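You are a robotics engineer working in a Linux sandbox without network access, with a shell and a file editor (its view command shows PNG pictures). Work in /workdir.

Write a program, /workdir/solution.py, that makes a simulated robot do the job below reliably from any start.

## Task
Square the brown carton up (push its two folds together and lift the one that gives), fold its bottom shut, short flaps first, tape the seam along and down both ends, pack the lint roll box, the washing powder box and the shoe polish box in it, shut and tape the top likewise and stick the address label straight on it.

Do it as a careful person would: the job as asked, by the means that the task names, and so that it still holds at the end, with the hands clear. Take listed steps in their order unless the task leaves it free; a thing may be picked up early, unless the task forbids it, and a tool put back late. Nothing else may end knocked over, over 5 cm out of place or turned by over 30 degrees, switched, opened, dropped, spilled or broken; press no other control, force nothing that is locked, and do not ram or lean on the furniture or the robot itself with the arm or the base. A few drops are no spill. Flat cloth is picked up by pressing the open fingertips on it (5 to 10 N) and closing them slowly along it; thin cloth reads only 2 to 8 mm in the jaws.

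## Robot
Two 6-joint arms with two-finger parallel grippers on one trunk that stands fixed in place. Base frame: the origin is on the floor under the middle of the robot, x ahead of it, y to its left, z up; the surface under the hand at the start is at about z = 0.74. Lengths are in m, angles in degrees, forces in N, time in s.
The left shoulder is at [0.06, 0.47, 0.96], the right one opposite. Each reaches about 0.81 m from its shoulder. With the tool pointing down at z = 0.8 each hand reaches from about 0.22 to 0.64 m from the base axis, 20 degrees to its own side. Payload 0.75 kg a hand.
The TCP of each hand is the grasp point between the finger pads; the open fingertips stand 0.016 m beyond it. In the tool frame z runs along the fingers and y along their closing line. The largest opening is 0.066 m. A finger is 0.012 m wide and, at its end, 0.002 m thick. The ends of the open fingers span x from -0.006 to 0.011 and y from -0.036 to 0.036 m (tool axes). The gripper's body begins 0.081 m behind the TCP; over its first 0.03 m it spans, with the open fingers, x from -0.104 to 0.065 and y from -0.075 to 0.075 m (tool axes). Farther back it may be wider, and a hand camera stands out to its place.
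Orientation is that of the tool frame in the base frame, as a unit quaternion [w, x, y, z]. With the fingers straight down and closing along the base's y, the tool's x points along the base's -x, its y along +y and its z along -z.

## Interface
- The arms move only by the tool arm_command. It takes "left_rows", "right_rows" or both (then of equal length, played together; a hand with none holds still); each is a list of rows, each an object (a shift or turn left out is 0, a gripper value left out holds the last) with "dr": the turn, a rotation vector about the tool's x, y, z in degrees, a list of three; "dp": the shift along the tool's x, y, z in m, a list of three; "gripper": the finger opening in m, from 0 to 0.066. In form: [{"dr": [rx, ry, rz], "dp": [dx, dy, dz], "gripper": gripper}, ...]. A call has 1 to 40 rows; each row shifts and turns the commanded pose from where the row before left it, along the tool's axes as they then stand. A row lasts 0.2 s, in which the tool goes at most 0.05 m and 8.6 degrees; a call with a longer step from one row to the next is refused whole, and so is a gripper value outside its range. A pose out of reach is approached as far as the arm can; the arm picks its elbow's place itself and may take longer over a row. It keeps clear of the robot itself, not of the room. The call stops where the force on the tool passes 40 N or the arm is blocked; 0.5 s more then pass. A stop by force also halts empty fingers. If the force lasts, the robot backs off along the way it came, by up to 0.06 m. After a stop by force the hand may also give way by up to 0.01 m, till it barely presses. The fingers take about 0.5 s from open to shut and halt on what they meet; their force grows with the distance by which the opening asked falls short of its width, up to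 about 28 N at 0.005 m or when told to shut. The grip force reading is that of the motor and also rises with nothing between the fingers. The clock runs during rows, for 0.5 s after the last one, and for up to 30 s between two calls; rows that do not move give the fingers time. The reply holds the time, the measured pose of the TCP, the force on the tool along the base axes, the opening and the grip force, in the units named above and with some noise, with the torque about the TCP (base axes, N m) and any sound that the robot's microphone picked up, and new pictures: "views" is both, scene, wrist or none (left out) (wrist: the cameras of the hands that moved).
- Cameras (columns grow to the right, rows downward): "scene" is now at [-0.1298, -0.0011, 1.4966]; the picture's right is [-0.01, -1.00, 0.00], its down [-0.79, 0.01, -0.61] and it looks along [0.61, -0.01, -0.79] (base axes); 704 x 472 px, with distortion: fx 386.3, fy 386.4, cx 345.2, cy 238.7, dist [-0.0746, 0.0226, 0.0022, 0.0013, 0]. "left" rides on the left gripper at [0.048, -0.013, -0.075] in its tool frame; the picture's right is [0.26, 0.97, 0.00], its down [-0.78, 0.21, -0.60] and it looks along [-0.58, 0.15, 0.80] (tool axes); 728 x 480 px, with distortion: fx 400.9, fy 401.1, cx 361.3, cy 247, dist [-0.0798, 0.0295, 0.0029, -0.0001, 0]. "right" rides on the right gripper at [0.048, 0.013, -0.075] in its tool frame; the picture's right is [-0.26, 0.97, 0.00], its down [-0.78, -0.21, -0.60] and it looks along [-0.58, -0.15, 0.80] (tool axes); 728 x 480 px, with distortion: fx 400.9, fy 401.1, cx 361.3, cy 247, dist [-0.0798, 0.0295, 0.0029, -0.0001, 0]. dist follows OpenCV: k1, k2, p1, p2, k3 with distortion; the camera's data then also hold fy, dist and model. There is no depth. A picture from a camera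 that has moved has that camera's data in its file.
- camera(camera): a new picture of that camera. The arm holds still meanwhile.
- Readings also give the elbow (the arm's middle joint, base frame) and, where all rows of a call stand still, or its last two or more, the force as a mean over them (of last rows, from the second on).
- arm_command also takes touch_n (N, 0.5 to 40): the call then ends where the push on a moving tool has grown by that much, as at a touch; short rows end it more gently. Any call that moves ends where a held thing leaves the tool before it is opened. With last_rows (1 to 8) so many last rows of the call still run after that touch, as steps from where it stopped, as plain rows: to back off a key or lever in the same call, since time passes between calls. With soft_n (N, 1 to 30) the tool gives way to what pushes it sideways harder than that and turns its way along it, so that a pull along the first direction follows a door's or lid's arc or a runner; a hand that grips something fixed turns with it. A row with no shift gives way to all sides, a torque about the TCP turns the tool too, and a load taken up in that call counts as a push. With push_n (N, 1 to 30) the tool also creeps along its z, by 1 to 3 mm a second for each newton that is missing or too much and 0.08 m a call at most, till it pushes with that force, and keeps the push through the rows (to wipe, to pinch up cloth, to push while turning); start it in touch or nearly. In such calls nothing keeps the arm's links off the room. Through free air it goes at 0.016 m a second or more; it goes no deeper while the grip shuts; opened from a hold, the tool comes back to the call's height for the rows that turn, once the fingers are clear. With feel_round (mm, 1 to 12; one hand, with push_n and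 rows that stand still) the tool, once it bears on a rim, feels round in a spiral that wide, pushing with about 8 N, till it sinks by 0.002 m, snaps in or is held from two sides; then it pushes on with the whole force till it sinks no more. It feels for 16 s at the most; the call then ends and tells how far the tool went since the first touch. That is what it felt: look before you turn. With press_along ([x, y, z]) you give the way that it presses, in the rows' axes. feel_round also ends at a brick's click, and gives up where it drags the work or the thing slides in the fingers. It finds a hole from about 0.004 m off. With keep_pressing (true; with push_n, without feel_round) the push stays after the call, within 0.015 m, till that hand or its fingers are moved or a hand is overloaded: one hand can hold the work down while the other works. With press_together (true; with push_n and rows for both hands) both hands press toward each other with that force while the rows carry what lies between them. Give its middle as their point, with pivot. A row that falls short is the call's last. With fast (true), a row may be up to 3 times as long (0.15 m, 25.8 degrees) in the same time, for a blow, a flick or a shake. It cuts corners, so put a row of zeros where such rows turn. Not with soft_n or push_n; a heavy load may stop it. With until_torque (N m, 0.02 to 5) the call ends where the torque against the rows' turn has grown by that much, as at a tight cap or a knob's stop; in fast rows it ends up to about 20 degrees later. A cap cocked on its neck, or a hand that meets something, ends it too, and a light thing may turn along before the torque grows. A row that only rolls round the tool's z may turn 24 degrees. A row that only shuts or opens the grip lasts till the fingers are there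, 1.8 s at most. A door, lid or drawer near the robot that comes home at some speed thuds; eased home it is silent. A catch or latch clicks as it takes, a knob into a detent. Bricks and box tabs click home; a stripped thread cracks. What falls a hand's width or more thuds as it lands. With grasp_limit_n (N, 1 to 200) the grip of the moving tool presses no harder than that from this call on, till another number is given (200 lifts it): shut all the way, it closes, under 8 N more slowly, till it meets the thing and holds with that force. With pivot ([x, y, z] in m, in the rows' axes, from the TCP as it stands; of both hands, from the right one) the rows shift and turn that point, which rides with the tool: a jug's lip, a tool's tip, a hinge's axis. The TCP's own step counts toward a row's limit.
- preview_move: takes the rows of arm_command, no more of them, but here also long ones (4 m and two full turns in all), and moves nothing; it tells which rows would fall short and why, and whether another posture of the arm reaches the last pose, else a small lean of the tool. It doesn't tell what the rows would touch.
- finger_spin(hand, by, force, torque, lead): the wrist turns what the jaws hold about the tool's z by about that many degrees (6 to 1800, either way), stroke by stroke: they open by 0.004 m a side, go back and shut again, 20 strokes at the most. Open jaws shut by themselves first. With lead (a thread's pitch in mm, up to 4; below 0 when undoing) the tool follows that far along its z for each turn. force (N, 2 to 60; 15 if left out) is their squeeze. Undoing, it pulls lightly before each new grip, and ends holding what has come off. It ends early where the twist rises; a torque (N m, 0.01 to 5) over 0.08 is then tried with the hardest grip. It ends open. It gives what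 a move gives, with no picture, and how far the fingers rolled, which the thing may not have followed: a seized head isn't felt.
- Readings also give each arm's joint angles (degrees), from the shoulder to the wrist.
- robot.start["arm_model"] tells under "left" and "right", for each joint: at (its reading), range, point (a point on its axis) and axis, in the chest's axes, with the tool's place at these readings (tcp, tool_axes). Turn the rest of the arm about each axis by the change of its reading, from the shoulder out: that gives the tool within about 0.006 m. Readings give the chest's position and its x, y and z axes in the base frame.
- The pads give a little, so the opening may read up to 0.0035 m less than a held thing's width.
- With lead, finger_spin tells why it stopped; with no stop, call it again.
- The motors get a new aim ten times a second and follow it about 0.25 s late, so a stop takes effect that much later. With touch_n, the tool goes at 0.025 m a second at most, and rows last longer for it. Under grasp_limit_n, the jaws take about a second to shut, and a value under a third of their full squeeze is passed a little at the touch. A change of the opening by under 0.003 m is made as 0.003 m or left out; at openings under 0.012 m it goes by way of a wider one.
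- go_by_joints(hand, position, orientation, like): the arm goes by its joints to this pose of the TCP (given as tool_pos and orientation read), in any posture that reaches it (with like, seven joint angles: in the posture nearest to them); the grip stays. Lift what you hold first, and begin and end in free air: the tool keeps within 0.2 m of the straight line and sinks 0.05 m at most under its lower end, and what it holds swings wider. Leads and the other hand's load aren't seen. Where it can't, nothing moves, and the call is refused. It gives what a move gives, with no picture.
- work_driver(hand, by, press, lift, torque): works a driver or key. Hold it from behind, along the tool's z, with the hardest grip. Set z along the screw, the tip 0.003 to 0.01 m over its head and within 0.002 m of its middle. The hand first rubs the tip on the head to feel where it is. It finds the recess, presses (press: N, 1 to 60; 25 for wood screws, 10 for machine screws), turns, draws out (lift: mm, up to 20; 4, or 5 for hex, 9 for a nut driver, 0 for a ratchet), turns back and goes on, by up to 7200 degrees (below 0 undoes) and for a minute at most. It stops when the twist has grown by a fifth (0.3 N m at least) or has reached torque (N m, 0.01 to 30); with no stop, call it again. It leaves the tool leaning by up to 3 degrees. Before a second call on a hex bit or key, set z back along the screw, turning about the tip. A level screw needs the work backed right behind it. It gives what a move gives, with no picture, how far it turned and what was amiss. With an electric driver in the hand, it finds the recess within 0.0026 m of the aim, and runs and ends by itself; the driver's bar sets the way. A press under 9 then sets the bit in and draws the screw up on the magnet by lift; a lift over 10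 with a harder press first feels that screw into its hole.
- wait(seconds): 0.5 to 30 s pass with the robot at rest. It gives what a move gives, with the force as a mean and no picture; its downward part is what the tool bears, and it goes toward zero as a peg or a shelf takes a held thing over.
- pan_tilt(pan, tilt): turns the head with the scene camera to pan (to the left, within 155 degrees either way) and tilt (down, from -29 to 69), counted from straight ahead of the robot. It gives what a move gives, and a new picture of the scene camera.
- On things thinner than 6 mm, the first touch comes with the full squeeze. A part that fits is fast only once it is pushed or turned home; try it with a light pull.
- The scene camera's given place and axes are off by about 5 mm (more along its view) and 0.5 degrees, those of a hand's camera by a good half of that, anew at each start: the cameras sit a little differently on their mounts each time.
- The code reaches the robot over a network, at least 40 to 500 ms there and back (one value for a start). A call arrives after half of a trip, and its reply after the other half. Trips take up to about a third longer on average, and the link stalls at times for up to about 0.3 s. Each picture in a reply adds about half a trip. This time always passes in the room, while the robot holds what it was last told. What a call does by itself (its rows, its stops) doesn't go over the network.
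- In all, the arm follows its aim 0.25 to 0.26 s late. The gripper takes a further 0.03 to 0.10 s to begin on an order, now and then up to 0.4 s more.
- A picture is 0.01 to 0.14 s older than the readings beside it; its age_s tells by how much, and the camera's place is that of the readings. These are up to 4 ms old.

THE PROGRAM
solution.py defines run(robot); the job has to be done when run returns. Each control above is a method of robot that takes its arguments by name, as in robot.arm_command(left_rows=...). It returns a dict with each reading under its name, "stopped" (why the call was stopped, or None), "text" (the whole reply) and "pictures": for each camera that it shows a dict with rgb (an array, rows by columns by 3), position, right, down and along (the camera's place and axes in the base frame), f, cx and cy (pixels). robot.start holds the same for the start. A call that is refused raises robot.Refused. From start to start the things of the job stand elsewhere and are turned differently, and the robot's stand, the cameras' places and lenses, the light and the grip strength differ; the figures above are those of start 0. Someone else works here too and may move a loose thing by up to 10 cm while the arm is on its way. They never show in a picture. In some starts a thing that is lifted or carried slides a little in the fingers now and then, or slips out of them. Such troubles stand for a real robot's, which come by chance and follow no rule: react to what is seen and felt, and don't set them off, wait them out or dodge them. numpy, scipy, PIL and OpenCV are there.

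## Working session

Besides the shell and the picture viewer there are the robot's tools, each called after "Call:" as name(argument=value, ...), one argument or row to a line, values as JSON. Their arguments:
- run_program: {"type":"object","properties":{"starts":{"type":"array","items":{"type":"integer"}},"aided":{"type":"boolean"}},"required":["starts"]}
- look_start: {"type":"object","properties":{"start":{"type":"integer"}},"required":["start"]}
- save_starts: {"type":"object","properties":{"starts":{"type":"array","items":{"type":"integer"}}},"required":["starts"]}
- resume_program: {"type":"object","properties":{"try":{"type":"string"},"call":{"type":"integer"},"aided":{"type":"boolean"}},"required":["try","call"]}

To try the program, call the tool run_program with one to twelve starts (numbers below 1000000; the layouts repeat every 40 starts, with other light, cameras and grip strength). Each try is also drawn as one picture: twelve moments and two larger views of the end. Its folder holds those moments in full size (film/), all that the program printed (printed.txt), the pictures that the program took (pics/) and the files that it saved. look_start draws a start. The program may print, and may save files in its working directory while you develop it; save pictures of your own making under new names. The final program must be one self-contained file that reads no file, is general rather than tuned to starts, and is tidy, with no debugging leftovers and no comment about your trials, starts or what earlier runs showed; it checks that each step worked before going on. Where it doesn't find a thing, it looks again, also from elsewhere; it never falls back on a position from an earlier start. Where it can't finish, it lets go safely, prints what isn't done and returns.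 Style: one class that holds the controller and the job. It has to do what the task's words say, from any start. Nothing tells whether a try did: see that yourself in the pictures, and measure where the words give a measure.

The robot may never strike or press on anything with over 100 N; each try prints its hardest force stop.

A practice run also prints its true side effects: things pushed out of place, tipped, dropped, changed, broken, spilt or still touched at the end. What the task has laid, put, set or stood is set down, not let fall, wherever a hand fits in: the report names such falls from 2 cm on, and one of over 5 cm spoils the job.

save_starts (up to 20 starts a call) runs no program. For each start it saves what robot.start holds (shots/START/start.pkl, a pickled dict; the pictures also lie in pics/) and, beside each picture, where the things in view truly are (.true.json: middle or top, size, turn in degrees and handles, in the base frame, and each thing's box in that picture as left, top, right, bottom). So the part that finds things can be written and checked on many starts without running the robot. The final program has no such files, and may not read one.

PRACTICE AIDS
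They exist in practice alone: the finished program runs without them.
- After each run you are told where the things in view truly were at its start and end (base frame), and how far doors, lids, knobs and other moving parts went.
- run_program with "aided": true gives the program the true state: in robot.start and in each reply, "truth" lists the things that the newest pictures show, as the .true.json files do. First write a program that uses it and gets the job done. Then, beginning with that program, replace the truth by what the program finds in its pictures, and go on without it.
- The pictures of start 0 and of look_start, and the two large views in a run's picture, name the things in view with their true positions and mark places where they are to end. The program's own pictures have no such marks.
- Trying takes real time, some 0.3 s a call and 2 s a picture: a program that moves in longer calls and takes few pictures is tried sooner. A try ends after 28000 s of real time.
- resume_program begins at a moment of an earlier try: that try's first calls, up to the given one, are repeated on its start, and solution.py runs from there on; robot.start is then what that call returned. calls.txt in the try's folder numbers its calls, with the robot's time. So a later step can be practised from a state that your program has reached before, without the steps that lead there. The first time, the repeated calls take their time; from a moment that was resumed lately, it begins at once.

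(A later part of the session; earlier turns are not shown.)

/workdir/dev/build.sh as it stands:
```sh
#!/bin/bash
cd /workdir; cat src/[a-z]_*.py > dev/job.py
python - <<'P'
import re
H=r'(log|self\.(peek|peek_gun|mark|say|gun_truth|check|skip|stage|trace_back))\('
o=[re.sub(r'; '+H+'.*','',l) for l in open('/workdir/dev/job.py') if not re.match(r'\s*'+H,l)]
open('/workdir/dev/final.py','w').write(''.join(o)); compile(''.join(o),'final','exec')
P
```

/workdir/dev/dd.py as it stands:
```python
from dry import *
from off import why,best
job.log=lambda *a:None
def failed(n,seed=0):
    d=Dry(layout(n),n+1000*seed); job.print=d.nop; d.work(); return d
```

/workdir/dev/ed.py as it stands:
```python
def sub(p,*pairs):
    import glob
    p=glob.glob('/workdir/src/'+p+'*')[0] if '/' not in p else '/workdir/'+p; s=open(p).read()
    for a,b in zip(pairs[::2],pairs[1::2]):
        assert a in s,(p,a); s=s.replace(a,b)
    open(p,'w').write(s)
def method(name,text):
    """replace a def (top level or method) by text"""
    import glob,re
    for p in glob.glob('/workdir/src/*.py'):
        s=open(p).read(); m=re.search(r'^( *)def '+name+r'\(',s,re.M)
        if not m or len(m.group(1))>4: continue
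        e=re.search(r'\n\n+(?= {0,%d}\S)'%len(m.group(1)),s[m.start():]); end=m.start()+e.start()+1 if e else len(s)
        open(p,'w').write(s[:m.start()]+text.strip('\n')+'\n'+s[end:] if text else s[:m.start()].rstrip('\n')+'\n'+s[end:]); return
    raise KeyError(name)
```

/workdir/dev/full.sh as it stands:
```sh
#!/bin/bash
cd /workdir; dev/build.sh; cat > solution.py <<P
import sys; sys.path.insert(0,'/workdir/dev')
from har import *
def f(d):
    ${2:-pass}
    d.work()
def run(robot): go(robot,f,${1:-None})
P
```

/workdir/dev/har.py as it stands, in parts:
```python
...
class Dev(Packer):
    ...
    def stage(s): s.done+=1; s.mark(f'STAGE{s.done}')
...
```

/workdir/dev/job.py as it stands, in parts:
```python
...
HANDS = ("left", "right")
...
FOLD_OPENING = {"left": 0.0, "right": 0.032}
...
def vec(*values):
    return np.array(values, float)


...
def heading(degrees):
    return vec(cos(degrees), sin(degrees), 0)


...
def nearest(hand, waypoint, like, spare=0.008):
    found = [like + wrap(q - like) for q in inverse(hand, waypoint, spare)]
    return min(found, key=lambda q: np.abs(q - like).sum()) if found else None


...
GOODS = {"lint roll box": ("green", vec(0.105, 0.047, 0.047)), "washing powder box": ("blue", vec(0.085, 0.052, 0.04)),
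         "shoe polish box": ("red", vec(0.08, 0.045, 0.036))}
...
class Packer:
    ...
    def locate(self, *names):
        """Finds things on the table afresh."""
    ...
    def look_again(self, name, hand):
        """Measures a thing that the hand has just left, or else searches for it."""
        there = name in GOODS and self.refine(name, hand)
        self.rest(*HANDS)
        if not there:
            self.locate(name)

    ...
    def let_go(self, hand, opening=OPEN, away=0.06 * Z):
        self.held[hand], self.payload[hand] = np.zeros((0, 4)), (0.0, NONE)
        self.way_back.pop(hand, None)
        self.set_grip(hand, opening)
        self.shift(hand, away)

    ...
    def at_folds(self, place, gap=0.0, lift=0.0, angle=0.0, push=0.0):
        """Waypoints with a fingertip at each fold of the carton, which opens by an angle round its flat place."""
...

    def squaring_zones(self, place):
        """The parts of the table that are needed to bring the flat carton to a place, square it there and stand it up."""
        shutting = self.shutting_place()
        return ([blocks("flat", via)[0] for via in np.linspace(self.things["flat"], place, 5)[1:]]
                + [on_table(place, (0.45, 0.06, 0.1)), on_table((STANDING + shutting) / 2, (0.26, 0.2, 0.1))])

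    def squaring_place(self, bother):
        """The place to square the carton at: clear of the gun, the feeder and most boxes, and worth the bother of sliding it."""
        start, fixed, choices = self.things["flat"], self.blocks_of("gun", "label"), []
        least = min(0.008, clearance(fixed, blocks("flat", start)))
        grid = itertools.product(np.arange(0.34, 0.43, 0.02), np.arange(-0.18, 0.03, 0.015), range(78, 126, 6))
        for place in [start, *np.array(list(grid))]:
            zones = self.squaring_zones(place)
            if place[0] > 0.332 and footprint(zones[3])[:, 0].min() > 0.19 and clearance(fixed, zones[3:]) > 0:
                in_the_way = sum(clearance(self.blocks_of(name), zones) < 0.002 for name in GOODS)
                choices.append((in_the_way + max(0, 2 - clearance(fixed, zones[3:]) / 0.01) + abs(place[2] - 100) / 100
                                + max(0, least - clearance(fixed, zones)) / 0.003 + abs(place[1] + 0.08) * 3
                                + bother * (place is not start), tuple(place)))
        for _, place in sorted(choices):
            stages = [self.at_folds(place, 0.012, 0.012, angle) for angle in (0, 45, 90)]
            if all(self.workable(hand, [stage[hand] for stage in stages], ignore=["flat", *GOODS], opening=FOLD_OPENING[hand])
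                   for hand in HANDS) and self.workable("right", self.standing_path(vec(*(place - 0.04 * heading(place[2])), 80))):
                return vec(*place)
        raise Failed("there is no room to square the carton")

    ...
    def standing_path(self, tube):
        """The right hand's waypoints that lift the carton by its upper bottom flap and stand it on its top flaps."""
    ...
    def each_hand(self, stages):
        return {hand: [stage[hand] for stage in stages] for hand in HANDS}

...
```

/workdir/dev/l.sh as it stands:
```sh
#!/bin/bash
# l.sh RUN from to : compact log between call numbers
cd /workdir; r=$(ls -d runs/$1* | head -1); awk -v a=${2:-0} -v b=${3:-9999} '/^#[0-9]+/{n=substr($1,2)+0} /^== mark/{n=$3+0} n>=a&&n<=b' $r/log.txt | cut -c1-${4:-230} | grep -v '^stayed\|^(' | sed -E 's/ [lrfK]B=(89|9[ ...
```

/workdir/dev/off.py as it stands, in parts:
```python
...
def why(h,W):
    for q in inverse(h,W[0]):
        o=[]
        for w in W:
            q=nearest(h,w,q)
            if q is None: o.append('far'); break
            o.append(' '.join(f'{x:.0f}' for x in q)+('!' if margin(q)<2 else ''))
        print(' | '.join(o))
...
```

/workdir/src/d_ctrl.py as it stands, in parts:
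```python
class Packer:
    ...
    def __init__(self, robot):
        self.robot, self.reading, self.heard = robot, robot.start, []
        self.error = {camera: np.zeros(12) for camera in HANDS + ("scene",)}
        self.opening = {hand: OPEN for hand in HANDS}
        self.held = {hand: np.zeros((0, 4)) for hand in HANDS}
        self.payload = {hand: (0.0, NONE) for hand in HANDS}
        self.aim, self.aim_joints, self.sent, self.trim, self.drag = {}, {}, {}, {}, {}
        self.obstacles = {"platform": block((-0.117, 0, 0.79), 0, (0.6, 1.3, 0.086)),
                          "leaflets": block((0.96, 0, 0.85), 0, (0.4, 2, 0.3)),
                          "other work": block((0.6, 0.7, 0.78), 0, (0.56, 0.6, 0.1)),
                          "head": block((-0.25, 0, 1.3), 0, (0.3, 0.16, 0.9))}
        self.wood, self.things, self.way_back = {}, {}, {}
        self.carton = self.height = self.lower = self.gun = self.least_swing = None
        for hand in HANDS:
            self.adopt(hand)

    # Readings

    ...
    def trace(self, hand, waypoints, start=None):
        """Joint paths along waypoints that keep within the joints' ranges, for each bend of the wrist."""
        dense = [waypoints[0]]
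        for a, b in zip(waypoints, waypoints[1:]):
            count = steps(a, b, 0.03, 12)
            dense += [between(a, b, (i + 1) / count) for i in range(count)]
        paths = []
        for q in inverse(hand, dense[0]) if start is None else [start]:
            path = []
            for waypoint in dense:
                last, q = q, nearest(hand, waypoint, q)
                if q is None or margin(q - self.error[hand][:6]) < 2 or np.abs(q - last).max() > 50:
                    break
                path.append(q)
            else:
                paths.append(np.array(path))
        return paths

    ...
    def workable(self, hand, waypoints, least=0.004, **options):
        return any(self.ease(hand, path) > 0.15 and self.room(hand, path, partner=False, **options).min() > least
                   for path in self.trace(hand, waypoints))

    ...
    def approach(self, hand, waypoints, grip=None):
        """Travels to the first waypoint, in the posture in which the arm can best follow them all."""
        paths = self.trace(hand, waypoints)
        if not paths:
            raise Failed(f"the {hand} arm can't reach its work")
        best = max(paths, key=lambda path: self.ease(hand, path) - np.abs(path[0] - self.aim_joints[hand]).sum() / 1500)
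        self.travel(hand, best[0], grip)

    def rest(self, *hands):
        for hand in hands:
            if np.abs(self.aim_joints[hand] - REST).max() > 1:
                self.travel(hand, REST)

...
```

```bash
cd /workdir; cat src/f_boxes.py src/j_pack.py
```

```text
    # Sliding and carrying things

    def sliding(self, name, goal, hand, spot, force):
        """Waypoints that slide a thing to a goal with the fingertips pressed on a spot of its top, if the hand can do that."""
        start, top = self.things[name], TABLE + SHAPES[name][0][0][2]
        ends = [vec(*place[:2], top) + turn(Z, place[2] - start[2]) @ spot for place in (start, goal)]
        for pitch, spin, skew in itertools.product((54, 47, 38), (90, -90), (0, 25, -25)):
            axes = sloping(heading(azimuth(ends[0] - shoulder(hand)) + skew), pitch) @ turn(Z, spin)
            path = [at(ends[0] + 0.045 * Z, axes), *(at(end, axes, force=-force * Z) for end in ends), at(ends[1] + 0.045 * Z, axes)]
            if self.workable(hand, path, opening=0, ignore=[name]):
                return path
        return None

    def plan_slide(self, name, goal):
        """The paths by which one hand slides a box, or both hands the flat carton, to a goal."""
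        start = self.things[name]
        if name in GOODS:
            paths = ((hand, self.sliding(name, goal, hand, 0.012 * heading(azimuth(start - goal)), 4)) for hand in HANDS)
            return next(({hand: path} for hand, path in paths if path), None)
        pairs = ({hand: self.sliding(name, goal, hand, turn(Z, start[2]) @ vec(-0.1 * SIDE[hand], near, 0), 4.5) for hand in HANDS}
                 for near in (0, -0.05, 0.05))
        return next((paths for paths in pairs if all(paths.values())), None)

    def slide(self, name, goal):
        paths, before = self.plan_slide(name, goal), self.things[name]
        if paths is None:
            raise Failed("the carton is out of reach")
        for hand, path in paths.items():
            self.approach(hand, path, OPEN)
        if self.refine(name, hand if name in GOODS else "scene") and np.linalg.norm((self.things[name] - before)[:2]) < 0.015:
            off = (self.things[name] - before) * (1, 1, 0)
            self.move({hand: [shifted(path[0], off)] for hand, path in paths.items()}, grip=dict.fromkeys(paths, 0), hold=2)
            self.settle(*paths)
            self.move({hand: [shifted(path[1], off), (path[1][0] + off, *path[1][1:])] for hand, path in paths.items()}, step=0.01, hold=1)
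            self.move({hand: path[2:3] for hand, path in paths.items()}, step=0.006, angle=2, hold=1)
            self.settle(*paths, but=[Z], within=0.004)
            self.move({hand: [shifted(path[2], NONE), path[3]] for hand, path in paths.items()}, step=0.01)
            self.set_grip(hand, OPEN)
            self.note(name, goal); log("slid", name, before, goal); self.peek(name)
        self.look_again(name, hand)

    def look_again(self, name, hand):
        """Measures a thing that the hand has just left, or else searches for it."""
        there = name in GOODS and self.refine(name, hand)
        self.rest(*HANDS)
        if not there:
            self.locate(name)

    def holding(self, place, grip, lift=0.0):
        """The waypoint at which a hand with this grip has its box at a place."""
        axes = turn(Z, place[2])
        return at(vec(*place[:2], TABLE + lift) + axes @ grip[0], axes @ grip[1], NONE)

    def box_grips(self, name, place, leans=LEANS, least=0.001, zones=()):
        """The hands and tool poses (in the box's axes) that can take a box where it lies."""
        size, grips = GOODS[name][1], []
        for lean, way in itertools.product(leans, (0, 180)):
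            back = np.interp(lean, (-45, -10, 10, 20, 25, 45), (-0.015, 0, 0, -0.011, 0.008, 0.015))
            grip = turn(Z, way) @ vec(-back, 0, size[2] - 0.008), turn(Z, way) @ turn(Y, -lean) @ DOWN
            grips += [(hand, grip) for hand in sorted(HANDS, key=lambda hand: SIDE[hand] * place[1]) if self.workable(
                hand, [self.holding(place, grip, 0.06), self.holding(place, grip)], least, opening=OPEN, ignore=[name], extra=zones)]
        return grips

    def plan_carry(self, name, choices, ignore=()):
        """The first of the choices of hand, grip and goal that works, with the least height at which the box gets there."""
        start, size = self.things[name], GOODS[name][1]
        others = [box for key, box in self.obstacles.items() if not key.startswith(name)]
        for hand, grip, goal in choices:
            goal = vec(*goal[:2], start[2] + wrap(goal[2] - start[2]))
            way = [on_table(place, size) for place in np.linspace(start, goal, 12)]
            lift = 0.015 + max([0] + [box[0][2] + box[2][2] + 0.005 - TABLE for box in others if clearance(way, [box]) < 0.01])
            path = [self.holding(place, grip, z) for place, z in
                    ((start, 0.06), (start, 0), (start, lift), (goal, lift), (goal, 0), (goal, max(lift, 0.06)))]
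            if self.trace(hand, path[-2:]) and self.workable(hand, path, 0.001, opening=OPEN, ignore=[name, *ignore]):
                return hand, grip, goal, lift, path
        return None

    def parking(self, name, zones, leans):
        """Choices that bring a box to a free place outside the zones, the nearest first, where one of the leans (if any) can take it."""
        start, size = self.things[name], GOODS[name][1]
        grips = self.box_grips(name, start)
        others = self.blocks_of(*(set(SHAPES) - {name}), "carton", "other work")
        spots = [vec(x, y) for x in np.arange(0.275, 0.66, 0.015) for y in np.arange(-0.38, -0.11 if leans == LEANS else 0.37, 0.02)]
        spots.sort(key=lambda spot: np.linalg.norm(spot - start[:2]) + (abs(spot[1]) < 0.13) + 0.2 * (spot[1] < -0.35))
        for spot, hand, twist in itertools.product(spots, {hand: None for hand, _ in grips}, (0, 40, -40)):
            outward = spot - shoulder(hand)[:2]
            goal = vec(*spot, 0.7 * azimuth(outward) + twist)
            box = [on_table(goal, size)]
            if (np.linalg.norm(outward) < (0.6 if leans == PACKING_LEANS else 0.7) and clearance(box, zones) > 0.012
                    and clearance(box, others) > 0.025 and (not leans or self.box_grips(name, goal, leans, 0.008, zones))):
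                yield from ((hand, grip, goal + 180 * Z * (grip[1][0, 0] > 0)) for owner, grip in grips if owner == hand)

    def sliding_place(self, name, good):
        """The nearest good place to which a box can be slid, with some to spare."""
        start, size = self.things[name], GOODS[name][1]
        others = self.blocks_of(*(set(SHAPES) - {name}), "carton")
        least = min(0.012, clearance(self.blocks_of(name), others) - 0.002)
        for distance, way in itertools.product((0.04, 0.07, 0.1, 0.14, 0.18), range(90, 361, 15)):
            change = distance * heading(way)
            if (clearance([on_table(start + change * share, size) for share in np.linspace(0.2, 1, 5)], others) > least
                    and good(start + change) and good(start + change - 0.015 * heading(way)) and self.plan_slide(name, start + change)):
                return start + change
        return None

    def take_box(self, name, hand, grip, path):
        """Grips a box and lifts it a little; false if it is no longer there."""
        size = GOODS[name][1]
        self.approach(hand, path, OPEN)
        if not self.refine(name, hand):
            return False
        low = self.holding(self.things[name], grip)
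        if not self.trace(hand, [self.aim[hand], shifted(low, 0.04 * Z), low, *path[2:]], self.aim_joints[hand]):
            return False
        self.go(hand, shifted(low, 0.04 * Z))
        self.settle(hand, within=0.0015)
        if self.go(hand, low, step=0.01):
            self.settle(hand)
            self.set_grip(hand, 0, 10)
        if abs(self.width(hand) - size[1] + 0.001) > 0.005:
            self.let_go(hand)
            return False
        self.forget(name)
        self.way_back[hand] = [shifted(low, 0.06 * Z), low]
        body = rod(vec(size[1] - size[0], 0, size[2]) / 2, vec(size[0] - size[1], 0, size[2]) / 2, size[1] / 2, 3)
        self.held[hand], self.payload[hand] = placed(body, (-grip[1].T @ grip[0], grip[1].T)), (1.0, NONE)
        return True

    def let_go(self, hand, opening=OPEN, away=0.06 * Z):
        self.held[hand], self.payload[hand] = np.zeros((0, 4)), (0.0, NONE)
        self.way_back.pop(hand, None)
        self.set_grip(hand, opening)
        self.shift(hand, away)

    def carry_box(self, name, hand, grip, goal, lift, path):
        if self.take_box(name, hand, grip, path):
            if self.go(hand, *path[2:4], shifted(path[4], 0.01 * Z), step=0.015, angle=5):
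                self.go(hand, path[4], step=0.005)
            self.let_go(hand)
            self.note(name, goal); log("carried", name, goal); self.peek(name)
        self.look_again(name, hand)

    def move_a_box(self, names, zones, *demands):
        """Parks one of the boxes, meeting the first demand on the leans that can be met, or else slides one; false if nothing works."""
        names = sorted(names, key=lambda name: self.things[name][1])
        for leans, name in itertools.product(demands, names):
            plan = self.plan_carry(name, self.parking(name, zones, leans))
            if plan:
                self.carry_box(name, *plan)
                return True
        for leans, name in itertools.product((PACKING_LEANS, LEANS) if demands[0] else (LEANS, None), names):
            goal = self.sliding_place(name, lambda place: self.box_grips(name, place, leans) if leans else
                                      clearance([on_table(place, GOODS[name][1])], zones) > 0)
            if goal is not None:
                self.slide(name, goal)
                return True
        return False

    def clear(self, zones):
        """Takes the boxes out of the zones."""
        for _ in range(8):
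            in_the_way = [name for name in GOODS if name in self.things and clearance(self.blocks_of(name), zones) < 0.002]
            if not in_the_way:
                return
            if not self.move_a_box(in_the_way, zones, None):
                break
        raise Failed("the boxes can't be cleared away")

    # Turning the carton over. A fingertip holds on card only end on, or else slanting across its closing line.

    def at_ends(self, place, height, force=0.0, gap=0.0, roll=None):
        """Waypoints that hold the carton by its end walls. Given a roll, the right fingers are open to turn it."""
        centre, along = vec(*place[:2], TABLE + height), heading(place[2])
        if roll is None:
            left, right = slanting(-along, 50), slanting(along, -25)
        else:
            left, right = slanting(-along, 8, 78), turn(along, 25 - roll) @ frame(along - 0.14 * cos(roll) * Z, x=Z)
        return {hand: at(centre - SIDE[hand] * along * (LONG + gap), axes, TIP, SIDE[hand] * along * force)
                for hand, axes in zip(HANDS, (left, right))}

    def turning(self, start, goal):
        """The stages in which the hands take the carton off its top flaps and set it on its bottom."""
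        low, high = 0.072, 2 * WALL + FLAP - 0.072
        return ([self.at_ends(start, high + lift, force, gap, 0)
                 for lift, force, gap in ((0.04, 0, 0.025), (0, 0, 0.012), (0, 0, 0), (0, SQUEEZE, 0), (0.025, SQUEEZE, 0))]
                + [self.at_ends(goal, 0.02 + SHORT * sin(roll) + max(high * cos(roll), -low * cos(roll)), SQUEEZE, 0, roll)
                   for roll in (15, 35, 60, 120, 150, 180)]
                + [self.at_ends(goal, low + lift, force, gap, 180)
                   for lift, force, gap in ((0, SQUEEZE, 0), (0, 0, 0), (0, 0, 0.015), (0.05, 0, 0.03))])

    def turning_place(self):
        fixed = self.blocks_of("gun", "label")

        def merit(place):
            hands = np.concatenate([placed(hand_spheres(OPEN), stage[hand]) for stage in self.turning(place, place) for hand in HANDS])
            room = min(clearance(fixed, [on_table(place, (2 * LONG, 0.24, 0.1))]), *(gap_to(hands, box) for box in fixed))
            return min(room, 0.022) - np.linalg.norm((place - PACKING) * (0.06, 0.06, 0.0003))

        for place in sorted((PACKING + (0, y, yaw) for y in np.linspace(-0.09, 0.06, 11) for yaw in range(-12, 19, 6)), key=merit)[::-1]:
            if all(self.trace(hand, path) for hand, path in self.each_hand(self.turning(place, place)).items()):
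                return place
        raise Failed("there is no room to turn the carton over")

    def packing_place(self):
        def merit(place):
            room = clearance(self.blocks_of("gun", "label"), [on_table(place, (2 * LONG, 2 * SHORT, 0.1))])
            return min(room, 0.015) - np.linalg.norm((place - PACKING) * (0.1, 0.25, 0.0003))

        return max((PACKING + (x, y, yaw) for x in (0, -0.015, -0.03) for y in np.linspace(0, -0.05, 6) for yaw in (0, 8, 15)), key=merit)

    def each_hand(self, stages):
        return {hand: [stage[hand] for stage in stages] for hand in HANDS}

    def lift_across(self, goal):
        """Carries the shut carton to a goal between both hands."""
        height = self.height - TABLE + 0.02

        def stages():
            half = (0.04, 0, 0.03), (0, 0, 0.012), (0, 0, 0), (0, SQUEEZE, 0), (0.012, SQUEEZE, 0)
            return [self.at_ends(place, height + lift, force, gap) for place, order in ((self.carton, half), (goal, half[::-1]))
                    for lift, force, gap in order]

        self.get_ready(lambda: self.each_hand(stages()), 0)
        self.together(*stages()[:2])
        self.settle(*HANDS, within=0.004)
        self.together(*stages()[2:6], step=0.008, angle=4); self.peek()
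        self.together(*stages()[6:], step=0.008); self.peek()
        self.carton[:3] = goal
        self.enclose()

    def fetch_boxes(self, place):
        """Takes away the boxes that would hinder turning the carton at a place, or be out of reach while it is packed."""
        zones = [on_table(self.packing_place(), (0.24, 0.225, 0.18), (0, -0.028)), on_table(place, (0.24, 0.27, 0.01)),
                 on_table(place, (0.21, 0.17, 0.01), (-0.215, -0.01))]
        for _ in range(8):
            names = [name for name in GOODS if clearance(self.blocks_of(name), zones) < 0.002 or
                     self.things[name][1] > -0.08 and not self.box_grips(name, self.things[name], LEANS, 0.006, zones)]
            if not self.move_a_box(names, zones, PACKING_LEANS, LEANS):
                break
        self.clear(zones)

    def turn_over(self):
        goal = self.turning_place()
        self.fetch_boxes(goal); self.mark("fetched")
        self.lift_across(goal); self.mark("across")
        self.get_ready(lambda: self.each_hand(self.turning(self.carton, goal)), 0, OPEN)
        stages = self.turning(self.carton, goal)
        self.together(*stages[:2])
        self.settle(*HANDS)
        self.together(*stages[2:5], step=0.006); self.peek()
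        self.together(*stages[5:8], step=0.01, angle=5); self.peek()
        self.together(*stages[8:11], step=0.01, angle=5); self.peek()
        self.together(*stages[11:], step=0.006); self.peek()
        self.stand(goal, 90)
        self.find_carton()
        if np.any(np.abs(self.carton[:3] - self.packing_place()) > (0.012, 0.01, 5)):
            self.carry_carton(self.packing_place())
            self.let_go("right", 0.05)

    def bend_left_flap(self, start, angle):
        """Bends the far long flap out of the hand's way or back up, while the left hand holds the carton."""
        def plan():
            axes = sloping(heading(self.carton[2] - 5), 60 if angle < start else 42)
            hold = at(self.on_flap(RIGHT, 0, 0.03, 0.02), sloping(heading(self.carton[2] + 180), 78), NONE)
            path = []
            for share, via in zip(np.linspace(0.3, 1, 6), np.linspace(start, angle, 6)):
                force = share * self.on_flap(LEFT, via, 0, clear=1) - share * self.on_flap(LEFT, via, 0)
                path.append(at(self.on_flap(LEFT, via, 0.058, 0.01, -0.003), axes, TIP, 8 * force) if angle < start else
                            at(self.on_flap(LEFT, via, FLAP, -0.01, 0.006), axes, NONE, -2.3 * force))
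            first = shifted(path[0], 0.015 * np.sign(start - angle) * self.rim()[2])
            last = shifted(path[-2], 0.015 * np.sign(start - angle) * self.rim()[2] + 0.07 * Z)
            return {"left": [shifted(hold, 0.09 * Z), hold, *(loaded(hold, -waypoint[2][:3] * (1, 1, 0) - 4 * Z) for waypoint in path), hold],
                    "right": [shifted(first, 0.05 * Z), first, *path, last]}

        paths = self.get_ready(plan, 0.045, 0)
        self.pinch("left", paths["left"][:2])
        self.go("right", *paths["right"][:2])
        self.settle("right")
        self.move({hand: path[2:-1] for hand, path in paths.items()}, step=0.006, hold=1); self.peek()
        if angle > start:
            self.settle("right", within=0.003, rounds=2); self.peek()
        self.move({hand: path[-1:] for hand, path in paths.items()}, step=0.008); self.peek()
        self.let_go("left", 0.045, 0.09 * Z)
        self.carton[4 + LEFT] = -46 if angle < start else -8
        self.enclose()
        self.find_carton()

    # Packing. The boxes go in crosswise, side by side from the near end on, which leaves the far flap room to swing.

    def stowing(self, name, grip, stages):
        """Waypoints that hold a box at places along the carton, lifted over its floor and tilted toward its near end."""
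        middle, along, right = self.rim()
        yaw, path = self.carton[2] + 90 * np.sign(grip[1][0, 0]), []
        for slot, lift, tilt in stages:
            centre = vec(*(middle + along * slot - right * min(0.017, 0.066 - GOODS[name][1][0] / 2))[:2], TABLE + FLOOR + lift)
            place, axes, _ = self.holding((*centre[:2], yaw), grip, FLOOR + lift)
            edge, swing = centre - np.sign(tilt) * along * GOODS[name][1][1] / 2, turn(-right, tilt)
            path.append(at(edge + swing @ (place - edge), swing @ axes, NONE))
        return path

    def way_in(self, name, hand, grip):
        """The waypoints from over the carton to the first free slot (five of them) and out again."""
        slot = LONG - 0.004 - sum(GOODS[other][1][1] + 0.011 for other in GOODS if other not in self.things) - GOODS[name][1][1] / 2
        entry = min(slot - 0.018, 0.02)
        first, last = np.interp((entry, slot), (-0.085, -0.02, 0.02, 0.085), (-27, 0, 0, 27))
        return self.stowing(name, grip, [(0, 0.19, 16 * SIDE[hand]), (entry, 0.08, first), (entry, 0.02, first), (slot, 0.005, last),
                                         (slot, -0.003, last), (slot - 0.035 * sin(last), 0.035, last), (0, 0.08, 0), (0, 0.18, 16 * SIDE[hand])])

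    def packed_at(self, name, view):
        """Where along the carton a box lies in it, if it does."""
        (colour, size), (middle, along, right) = GOODS[name], self.rim()
        walls = carton_model(self.height, self.lower)(self.carton)[0]
        fits = [fit([view], box_model(size + FLOOR * Z), (*(middle + along * slot - right * 0.015)[:2], self.carton[2] - 90),
                    (0.015, 0.015, 10), colour, walls) for slot in np.linspace(-0.08, 0.08, 9)]
        place = best_fit(fits, 0.2)
        log("packed", place, max(f[1] for f in fits))
        return None if place is None else (place[:2] - middle[:2]) @ along[:2]

    def pack_box(self, name, hand, grip):
        if self.take_box(name, hand, grip, [self.holding(self.things[name], grip, lift) for lift in (0.06, 0)]):
            self.shift(hand, 0.06 * Z); self.mark("held")
            path = self.get_ready(lambda: {hand: self.way_in(name, hand, grip)}, None)[hand]
            if self.width(hand) > 0.03:
                self.go(hand, *path[:2], step=0.012)
                self.settle(hand)
                self.go(hand, *path[2:4], step=0.008, angle=3)
                self.go(hand, loaded(path[4], -3.5 * Z), step=0.003, hold=1); self.peek(name)
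                self.let_go(hand, self.width(hand) + 0.009, NONE)
                self.go(hand, *path[5:7], step=0.008, angle=4)
                inside = self.packed_at(name, self.look(hand)) is not None; self.say(name)
                self.go(hand, path[7])
                if inside:
                    del self.things[name]
                    return self.rest(hand)
            self.let_go(hand, away=NONE)
        self.rest(hand)
        self.locate(name)

    def pack(self):
        for _ in range(18):
            waiting = [name for name in GOODS if name in self.things]
            if not waiting:
                return
            ready = [(name, hand, grip) for name in waiting for hand, grip in self.box_grips(name, self.things[name], PACKING_LEANS)
                     if self.trace(hand, self.way_in(name, hand, grip))]
            if ready:
                self.pack_box(*ready[0])
            elif not self.move_a_box(waiting, [], PACKING_LEANS):
                break
            self.mark("pack")
        raise Failed("the boxes can't be packed")

    def close_ranks(self):
        """Pushes the box that went in last against the others."""
        def plan():
            middle, along, right = self.rim()
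            point = vec(*(middle - right * 0.014)[:2], TABLE + 0.031)
            return {"left": [at(point + along * s + z * Z, turn(-right, tilt) @ sloping(-right, 80)) for s, z, tilt in (
                (-0.06, 0.17, -20), (-0.082, 0.09, -27), (-0.086, 0, -28), (-0.04, 0, -10), (-0.055, 0.01, -18), (-0.06, 0.17, -20))]}

        path = self.get_ready(plan, 0)["left"]
        self.go("left", *path[:2])
        self.settle("left")
        self.go("left", *path[2:4], step=0.008, angle=3, hold=1); self.peek(*GOODS)
        self.go("left", *path[4:], step=0.012)
```

```bash
cd /workdir; python - <<'E'
import sys; sys.path.insert(0,'dev')
from ed import *
sub('g_','''    def squaring_zones(self, place):''','''    def opening_paths(self, place):
        return self.each_hand([self.at_folds(place, 0.01, 0.07)] + [self.at_folds(place, 0.01, 0.01, angle) for angle in (0, 30, 60, 90)])

    def squaring_zones(self, place):''',
'''            stages = [self.at_folds(place, 0.012, 0.012, angle) for angle in (0, 45, 90)]
            if all(self.workable(hand, [stage[hand] for stage in stages], ignore=["flat", *GOODS], opening=FOLD_OPENING[hand])
                   for hand in HANDS) and self.workable("right", self.standing_path(vec(*(place - 0.04 * heading(place[2])), 80))):
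''','''            if (all(self.workable(hand, path, ignore=["flat", *GOODS], opening=FOLD_OPENING[hand])
                    for hand, path in self.opening_paths(place).items())
                    and self.workable("right", self.standing_path(vec(*(place - 0.04 * heading(place[2])), 80)))):
''',
'''        for hand in HANDS:
            self.approach(hand, [self.at_folds(before, 0.01, lift, angle)[hand] for lift, angle in ((0.07, 0), (0.01, 0), (0.01, 90))],
                          FOLD_OPENING[hand])
''','''        for hand, path in self.opening_paths(before).items():
            self.approach(hand, path, FOLD_OPENING[hand])
''')
E
dev/build.sh; dev/l.sh 134_start72 0 2000 170 | grep -v 'T gun\|rip\|^lead\|^press\|^pinch\| T [A-Za-z]*=' | tail -45; cat dev/boxes.py | head -40
```

```text
#460 T C[.397 -.049] y-91 fT=-42
#464 T box:[.341 .029 .777] y-90 t26 C[.397 -.048] y-91 fT=-42
packed [.339 .023 -2.923] .356
#468 T box:[.342 .022 .767] y-93 t0 C[.398 -.047] y-91 fT=-42
== mark 471 pack t=886
refine shoe polish box [.646 -.295 118] [.004 .005 -.891] .597
refine shoe polish box [.646 -.295 119] [-. -. .03] .612
== mark 478 pack t=898
refine shoe polish box [.645 -.301 117 ] [-. -.006 -2.004] .275
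refine shoe polish box [.645 -.301 117] [-. -.006 -1.928] .277
== mark 485 pack t=908
refine shoe polish box [.646 -.295 119] [.005 .005 -2.69 ] .568
== mark 491 pack t=918
refine shoe polish box [.646 -.296 118] [.005 .005 -2.565] .570
== mark 497 pack t=928
refine shoe polish box [.646 -.296 119] [.005 .004 -1.724] .602
== mark 503 pack t=939
refine shoe polish box [.646 -.296 119] [.004 .005 -2.273] .571
== mark 509 pack t=949
refine shoe polish box [.646 -.296 119] [.005 .004 -2.363] .558
== mark 515 pack t=960
refine shoe polish box [.646 -.295 118] [.005 .005 -2.562] .595
== mark 521 pack t=970
refine shoe polish box [.646 -.296 119] [.005 .005 -2.554] .573
== mark 527 pack t=980
refine shoe polish box [.646 -.296 119] [.004 .005 -2.132] .570
== mark 533 pack t=990
refine shoe polish box [.646 -.296 118] [.004 .004 -2.483] .599
== mark 539 pack t=1000
refine shoe polish box [.646 -.296 119] [.005 .004 -2.383] .550
== mark 545 pack t=1010
refine shoe polish box [.646 -.295 119] [.005 .005 -2.946] .569
== mark 551 pack t=1020
refine shoe polish box [.646 -.296 119] [.005 .004 -1.671] .571
== mark 557 pack t=1030
refine shoe polish box [.646 -.295 119] [.005 .005 -2.443] .601
== mark 563 pack t=1040
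refine shoe polish box [.646 -.295 119] [.005 .005 -2.495] .598
== mark 569 pack t=1050
refine shoe polish box [.646 -.295 119] [.005 .005 -2.509] .557
== mark 575 pack t=1060
Stopped: the boxes can't be packed. Not done: pack the boxes fold the top tape the top stick the label on
pack < fill < work
#576 T box:[.342 .022 .767] y-93 t0 box:[.631 -.079 .763] y51 t0 box:[.643 -.304 .758] y29 t0 C[.398 -.047] y-91 fT=-42 gun
== mark 576 FAILED t=1060
import sys; sys.path.insert(0,'/workdir/dev')
from dd import *
import lay2
np.set_printoptions(precision=3,suppress=True,linewidth=200)
lay2.S=300
ims=[]
def pl(s,t,zones=()):
    im=np.full((int(.6*300),int(1.02*300),3),235,np.uint8); im[-1]=0; im[:,-1]=0
    for k,b in s.obstacles.items():
        if k.split()[0] in('platform','head','leaflets'): continue
        col={'lint':(0,170,0),'washing':(0,80,255),'shoe':(220,0,0),'gun':(230,120,0),'label':(60,60,80)}.get(k.split()[0],(200,160,110))
        rect(im,(*b[0][:2],azimuth(b[1][:,0])),b[2]*2,col)
    for b in zones: rect(im,(*b[0][:2],azimuth(b[1][:,0])),b[2]*2,(0,0,0),th=1)
    cv2.putText(im,t,(3,15),0,.5,(0,0,0)); ims.append(im)
old=Dry.move_a_box
def mb(s,names,zones,*handy):
    pl(s,inspect.currentframe().f_back.f_code.co_name+str([n[0] for n in names]),zones); r=old(s,names,zones,*handy); print(s.o[-1:],r,{n[0]:s.things[n] for n in names}); return r
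Dry.move_a_box=mb
for n in sys.argv[1:]:
    d=failed(*map(int,n.split(","))); print(d.o)
sheet(ims[:9],3)
```

```bash
cd /workdir; sed -n 60,354p src/a_head.py
```

```text
def heading(degrees):
    return vec(cos(degrees), sin(degrees), 0)


def azimuth(v):
    return np.degrees(np.arctan2(v[1], v[0]))


def turn(axis, degrees):
    """The rotation about a unit axis."""
    k = np.array([[0, -axis[2], axis[1]], [axis[2], 0, -axis[0]], [-axis[1], axis[0], 0]])
    return np.eye(3) + sin(degrees) * k + (1 - cos(degrees)) * k @ k


def to_vector(rotation):
    return Rotation.from_matrix(rotation).as_rotvec(degrees=True)


def from_vector(degrees):
    angle = np.linalg.norm(degrees)
    return turn(degrees / angle, angle) if angle > 1e-9 else np.eye(3)


def frame(z, x=None, y=None):
    """Axes with this z, and x or y as near to the given one as can be."""
    z = unit(z)
    x = unit(np.cross(y, z) if x is None else x - z * (x @ z))
    return np.c_[x, np.cross(z, x), z]


def sloping(way, pitch):
    """Tool axes that point along a level way and down by the pitch, with the hand's camera beneath."""
    return frame(way * cos(pitch) - Z * sin(pitch), x=-way * sin(pitch) - Z * cos(pitch))


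def slanting(way, cone, spin=90):
    """Tool axes that slant across the closing line toward a wall, from above or by the cone angle from the side."""
    return turn(way, cone * np.sign(way[1])) @ sloping(way, 42) @ turn(Z, spin)


def at(point, axes, tool_point=TIP, force=NONE):
    """The waypoint that brings a point of the tool to a place, where it exerts a force."""
    return point - axes @ tool_point, axes, np.r_[force, np.cross(axes @ tool_point, force)]


def shifted(waypoint, shift):
    """The waypoint moved, without its force."""
    return at(waypoint[0] + shift, waypoint[1], NONE)


def loaded(waypoint, force, tool_point=TIP):
    """The waypoint with a further force."""
    return waypoint[0], waypoint[1], waypoint[2] + at(NONE, waypoint[1], tool_point, force)[2]


def between(a, b, share):
    return (a[0] + (b[0] - a[0]) * share, a[1] @ from_vector(to_vector(a[1].T @ b[1]) * share),
            a[2] + (b[2] - a[2]) * share)


def steps(a, b, step, angle):
    return max(1, int(np.ceil(max(np.linalg.norm(b[0] - a[0]) / step,
                                  np.linalg.norm(to_vector(a[1].T @ b[1])) / angle) - 1e-6)))


def shoulder(hand):
    return vec(0.06, -0.47 * SIDE[hand], 0.96)


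def forward(hand, q):
    """The TCP, the tool's axes, the elbow and the wrist at these joint angles."""
    s = SIDE[hand]
    axes = turn(Z, s * q[0]) @ turn(Y, q[1])
    elbow = shoulder(hand) + axes @ UPPER_ARM
    axes = axes @ turn(Y, q[2])
    wrist = elbow + axes[:, 2] * FOREARM
    axes = axes @ turn(Z, s * q[3]) @ turn(Y, q[4]) @ turn(Z, s * q[5])
    return wrist + axes[:, 2] * WRIST, axes, elbow, wrist


def inverse(hand, waypoint, spare=0.008):
    """The joint angles for a pose, with the wrist bent either way; none if it leaves less reach to spare."""
    s, upper = SIDE[hand], np.linalg.norm(UPPER_ARM)
    w = waypoint[0] - waypoint[1][:, 2] * WRIST - shoulder(hand)
    d = np.linalg.norm(w)
    if not 0.1 < d < upper + FOREARM - spare:
        return []
    d = min(d, upper + FOREARM - 0.004)
    slope = np.degrees(np.arctan2(np.hypot(w[0], w[1]), w[2]))
    lift = slope - np.degrees(np.arccos((upper**2 + d * d - FOREARM**2) / (2 * upper * d))
                              + np.arctan2(UPPER_ARM[0], UPPER_ARM[2]))
    pitch = slope + np.degrees(np.arccos((FOREARM**2 + d * d - upper**2) / (2 * FOREARM * d)))
    m = (turn(Z, azimuth(w)) @ turn(Y, pitch)).T @ waypoint[1]
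    bend = np.degrees(np.arccos(np.clip(m[2, 2], -1, 1)))
    return [vec(s * azimuth(w), lift, pitch - lift, s * azimuth(k * m[:, 2]), k * bend,
                s * azimuth((-k * m[2, 0], k * m[2, 1]))) for k in (1, -1)]


def nearest(hand, waypoint, like, spare=0.008):
    found = [like + wrap(q - like) for q in inverse(hand, waypoint, spare)]
    return min(found, key=lambda q: np.abs(q - like).sum()) if found else None


def margin(q):
    return min((q - LIMITS[:, 0]).min(), (LIMITS[:, 1] - q).min())


def jacobian(hand, q):
    """The TCP's shift and turn for a turn of each joint (radians)."""
    s = SIDE[hand]
    tcp, axes, elbow, wrist = forward(hand, q)
    base = turn(Z, s * q[0])
    fore = base @ turn(Y, q[1] + q[2])
    turns = np.array([s * Z, base[:, 1], base[:, 1], s * fore[:, 2], (fore @ turn(Z, s * q[3]))[:, 1], s * axes[:, 2]])
    places = np.array([shoulder(hand), shoulder(hand), elbow, wrist, wrist, wrist])
    return np.c_[np.cross(turns, tcp - places), turns].T


def own_weight(hand, q):
    """The torque with which each joint holds the arm up."""
    tcp, axes, elbow, wrist = forward(hand, q)
    torque = np.zeros(6)
    for weight, centre, joints in ((7.8, (shoulder(hand) + elbow) / 2, 2), (8.8, (elbow + wrist) / 2, 3),
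                                   (8.3, wrist + axes @ vec(-0.012, 0, 0.085), 6)):
        torque[:joints] += (jacobian(hand, q).T @ np.r_[weight * Z, np.cross(centre - tcp, weight * Z)])[:joints]
    return torque


def project(view, points):
    """The pixels (column, row) of points; those outside the lens's field land far off the picture."""
    local = (np.asarray(points) - view["place"]) @ view["axes"]
    depth = np.maximum(local[..., 2], 1e-3)
    x, y = np.clip(local[..., 0] / depth, -2, 2), np.clip(local[..., 1] / depth, -2, 2)
    k1, k2, p1, p2, k3 = view["dist"]
    r2 = x * x + y * y
    gain = 1 + r2 * (k1 + r2 * (k2 + r2 * k3))
    return np.stack([view["f"] * (x * gain + 2 * p1 * x * y + p2 * (r2 + 2 * x * x)) + view["cx"],
                     view["fy"] * (y * gain + p1 * (r2 + 2 * y * y) + 2 * p2 * x * y) + view["cy"]], -1)


def undistort(view, pixels):
    """The rays through pixels in the camera's axes, with z = 1."""
    lens = np.array([[view["f"], 0, view["cx"]], [0, view["fy"], view["cy"]], [0, 0, 1.0]])
    flat = cv2.undistortPoints(np.asarray(pixels, float).reshape(-1, 1, 2), lens, np.asarray(view["dist"], float))
    return np.c_[flat.reshape(-1, 2), np.ones(len(flat))]


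def on_level(view, pixels, z):
    rays = undistort(view, pixels) @ view["axes"].T
    return view["place"] + rays * ((z - view["place"][2]) / np.minimum(rays[:, 2], -1e-3))[:, None]


def corrected(shot, error):
    """A picture with its camera's true pose, given six joint offsets and the mount's shift and turn."""
    place, axes = shot["place"], shot["axes"]
    if shot["camera"] in HANDS:
        read, true = forward(shot["camera"], shot["q"]), forward(shot["camera"], shot["q"] + error[:6])
        change = true[1] @ read[1].T
        place, axes = true[0] + change @ (place - read[0]), change @ axes
    return {**shot, "place": place + axes @ error[6:9], "axes": axes @ from_vector(error[9:])}


def feature_tracks(shots):
    """Points seen in three pictures or more, each as a list of (picture, ray in its camera's axes)."""
    sift, found = cv2.SIFT_create(1500, contrastThreshold=0.02), []
    for shot in shots:
        zoom = 2 if shot["camera"] == "scene" else 1
        grey = cv2.resize(cv2.cvtColor(shot["rgb"], cv2.COLOR_RGB2GRAY), None, fx=zoom, fy=zoom,
                          interpolation=cv2.INTER_CUBIC)
        lit = (cv2.blur(grey, (15, 15)) > 0.35 * np.percentile(grey, 85)).astype(np.uint8)
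        keys, marks = sift.detectAndCompute(grey, cv2.erode(lit, np.ones((9, 9), np.uint8)))
        pixels = (np.array([k.pt for k in keys] or [(0, 0)]) + 0.5) / zoom - 0.5
        found.append((marks, undistort(shot, pixels), on_level(shot, pixels, TABLE + 0.03)))
    parent = {}

    def root(node):
        while parent.setdefault(node, node) != node:
            node = parent[node]
        return node

    for i, j in itertools.combinations(range(len(shots)), 2):
        if shots[i]["camera"] == shots[j]["camera"] == "scene" or min(len(found[i][1]), len(found[j][1])) < 12:
            continue
        pairs = np.array([(a.queryIdx, a.trainIdx) for a, b in cv2.BFMatcher().knnMatch(found[i][0], found[j][0], 2)
                          if a.distance < 0.75 * b.distance], int).reshape(-1, 2)
        pairs = pairs[np.linalg.norm(found[i][2][pairs[:, 0]] - found[j][2][pairs[:, 1]], axis=1) < 0.25]
        if len(pairs) >= 12:
            good = cv2.findEssentialMat(found[i][1][pairs[:, 0], :2], found[j][1][pairs[:, 1], :2], np.eye(3),
                                        cv2.RANSAC, 0.999, 0.003)[1]
            if good is not None and np.count_nonzero(good) >= 10:
                for a, b in pairs[good.ravel() > 0]:
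                    parent[root((i, a))] = root((j, b))
    groups = {}
    for node in list(parent):
        groups.setdefault(root(node), []).append(node)
    return [[(i, found[i][1][k]) for i, k in group] for group in groups.values()
            if len({i for i, _ in group}) == len(group) >= 3]


def meeting_point(places, directions):
    across = np.eye(3) - directions[:, :, None] * directions[:, None, :] / (directions**2).sum(1)[:, None, None]
    return np.linalg.solve(across.sum(0) + 1e-9 * np.eye(3), np.einsum("nij,nj->i", across, places))


def adjust_bundle(shots):
    """The errors of the arms and camera mounts that make the pictures agree, and each camera's count of good points."""
    cameras, tracks, points = HANDS + ("scene",), [], []
    for track in feature_tracks(shots):
        point = meeting_point(np.array([shots[i]["place"] for i, _ in track]),
                              np.array([shots[i]["axes"] @ ray for i, ray in track]))
        if 0.2 < point[0] < 1.0 and 0.66 < point[2] < 1.05:
            tracks.append(track)
            points.append(point)
    if len(tracks) < 50:
        raise Failed("the cameras see too little to be calibrated")
    seen_in = np.array([i for track in tracks for i, _ in track])
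    which = np.array([n for n, track in enumerate(tracks) for _ in track])
    rays = np.array([ray[:2] for track in tracks for _, ray in track])
    owner = np.array([cameras.index(shot["camera"]) for shot in shots])
    spread = np.outer((1, 1, 2), (0.6, 0.4, 0.4, 2, 2, 1.5, 0.0025, 0.0025, 0.0035, 0.2, 0.2, 0.2))
    prior = np.r_[(0.7 / spread.ravel())**2, np.full(3 * len(points), 10.0)]
    columns = np.repeat(np.c_[owner[seen_in, None] * 12 + np.arange(12), 36 + which[:, None] * 3 + np.arange(3)], 2, 0)
    errors, points = np.zeros((3, 12)), np.array(points)

    def misfit(error, point):
        views = [corrected(shot, error[k]) for shot, k in zip(shots, owner)]
        local = np.einsum("nji,nj->ni", np.array([v["axes"] for v in views])[seen_in],
                          point[which] - np.array([v["place"] for v in views])[seen_in])
        return (local[:, :2] / local[:, 2:] - rays) * 400

    for tolerance in np.maximum(25 * 0.75**np.arange(20), 0.7):
        miss = misfit(errors, points)
        weight = 1 / np.sqrt(1 + (miss**2).sum(1, keepdims=True) / tolerance**2)
        slopes = [misfit(errors + 1e-5 * e, points) for e in np.eye(12)]
        slopes += [misfit(errors, points + 1e-5 * e) for e in np.eye(3)]
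        slopes = np.stack([(s - miss) * weight / 1e-5 for s in slopes], -1)
        system = sparse.csr_matrix((slopes.ravel(), (np.repeat(np.arange(miss.size), 15), columns.ravel())),
                                   shape=(miss.size, len(prior)))
        change = sparse.linalg.spsolve((system.T @ system + sparse.diags(prior)).tocsc(),
                                       system.T @ (miss * weight).ravel()
                                       + prior * np.r_[errors.ravel(), np.zeros(points.size)])
        errors, points = errors - change[:36].reshape(3, 12), points - change[36:].reshape(-1, 3)
    good = np.linalg.norm(misfit(errors, points), axis=1) < 1.2
    return dict(zip(cameras, errors)), np.bincount(owner[seen_in][good], minlength=3)


def block(centre, yaw, size):
    """An upright box as an obstacle: its middle, axes and half size."""
    return np.array(centre, float), turn(Z, yaw), np.array(size, float) / 2


def on_table(place, size, offset=(0, 0)):
    """A block on the table; place is x, y and heading, and the offset goes along and across that heading."""
    return block(vec(*place[:2], TABLE + size[2] / 2) + turn(Z, place[2]) @ vec(*offset[:2], 0), place[2], size)


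def gap_to(spheres, box):
    """The least distance of spheres (rows of x, y, z, radius) from a box."""
    out = np.abs((spheres[:, :3] - box[0]) @ box[1]) - box[2]
    return (np.linalg.norm(np.maximum(out, 0), axis=1) + np.minimum(out.max(1), 0) - spheres[:, 3]).min()


def footprint(box):
    """Points round the sides of an upright box, as spheres 5 mm over the table."""
    corners = box[0] + np.array([(-1, -1, 0), (1, -1, 0), (1, 1, 0), (-1, 1, 0)]) * box[2] @ box[1].T
    ring = np.linspace(corners, np.roll(corners, -1, 0), 8, endpoint=False).reshape(-1, 3)
    return np.c_[ring[:, :2], np.full((len(ring), 2), (TABLE + 0.005, 0))]


def clearance(things, zones):
    """The least distance over the table between small blocks and larger ones."""
    points = np.concatenate([footprint(thing) for thing in things])
    return min((gap_to(points, zone) for zone in zones), default=1.0)


def gap_between(a, b):
    return (np.linalg.norm(a[:, None, :3] - b[None, :, :3], axis=2) - a[:, 3:] - b[:, 3]).min()


def hand_spheres(opening):
    """The fingers (first ten rows), rail, cameras and wrist as spheres in the tool's axes."""
    finger = ((0.0025, 0.001, 0.010, 0.005), (0.002, 0.002, -0.004, 0.009), (0, 0.004, -0.02, 0.014),
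              (0, 0.006, -0.04, 0.02), (0, 0.008, -0.062, 0.025))
    return np.array([(x, s * (opening / 2 + y), z, r) for x, y, z, r in finger for s in (-1, 1)]
                    + [(x, y, -0.097, 0.017) for x in (-0.012, 0.012) for y in np.linspace(-0.06, 0.06, 5)]
                    + [(0.046, -0.01, -0.094, 0.018), (0.046, 0.01, -0.094, 0.018), (-0.055, 0, -0.12, 0.028),
                       (-0.086, 0, -0.118, 0.028), (0, 0, -0.135, 0.04), (0, 0, -0.17, 0.035), (0, 0, -0.2, 0.04)])


def placed(spheres, pose):
    return np.c_[pose[0] + spheres[:, :3] @ pose[1].T, spheres[:, 3]]


def rod(a, b, radius, count):
    return np.c_[np.linspace(a, b, count), np.full(count, radius)]
```

```bash
cd /workdir; dev/l.sh 134_start72 0 460 170 | grep 'carried\|slid\|mark\|err' 
```

```text
err gun 3,7,-1 labe -2,2,1 flat -5,5,0 lint 1,3,0 wash -2,5,0 shoe -2,4,1
== mark 86 STAGE1 t=136
slid flat [.448 -.151 89] [.36 -.165 102. ]
== mark 139 STAGE2 t=259
== mark 153 STAGE3 t=291
== mark 167 carried t=319
== mark 221 far t=412
== mark 239 right t=443
== mark 266 STAGE4 t=486
== mark 292 ready t=542
== mark 310 half t=567
== mark 321 edge t=594
== mark 351 STAGE5 t=664
== mark 361 fetched t=679
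== mark 374 across t=707
== mark 418 STAGE6 t=791
== mark 442 splayed t=836
== mark 455 held t=856
```

```bash
cd /workdir; python - <<'E'
import sys; sys.path.insert(0,'dev')
from ed import *
sub('d_','''        """Joint paths along waypoints that keep within the joints' ranges, for each bend of the wrist."""''',
'''        """Joint paths along waypoints within the joints' ranges: from a start, or with reach to spare for each bend of the wrist."""''',
"last, q = q, nearest(hand, waypoint, q)","last, q = q, nearest(hand, waypoint, q, 0.008 if start is None else 0)",
)
sub('a_',"def nearest(hand, waypoint, like, spare=0.008):","def nearest(hand, waypoint, like, spare):")
sub('j_','''            self.let_go(hand, away=NONE)
        self.rest(hand)
        self.locate(name)
''','''            self.let_go(hand, away=NONE)
        self.look_again(name, hand)
''')
sub('dev/off.py',"q=nearest(h,w,q)","q=nearest(h,w,q,.008)")
E
grep -n "nearest(" src/*.py dev/d*.py | grep -v "def "; cat dev/sum.sh; dev/full.sh "" "d.spy=0"
```

```text
src/d_ctrl.py:108:                last, q = q, nearest(hand, waypoint, q, 0.008 if start is None else 0)
src/d_ctrl.py:195:                q = nearest(hand, waypoint, aims[hand][-1][1], -0.008)
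#!/bin/bash
# one-line outcome per start of the latest (or given) run
cd /workdir; N=${1:-$(ls runs | sed 's/_.*//' | sort -n | tail -1)}; for r in runs/${N}_*; do echo "--- ${r#runs/} $(grep STAGE $r/log.txt | awk '{printf "%s ",$3}')"; grep -A1 -E '^Stopped|Error' $r/log.txt | sed 's/Not done.*//' | cut -c1-200; grep -E '^tape|thud|stop by|blocked|FAILED' $r/log.txt | sed -E 's/ [lr] \[.*\]//' | cut -c1-120; done
```

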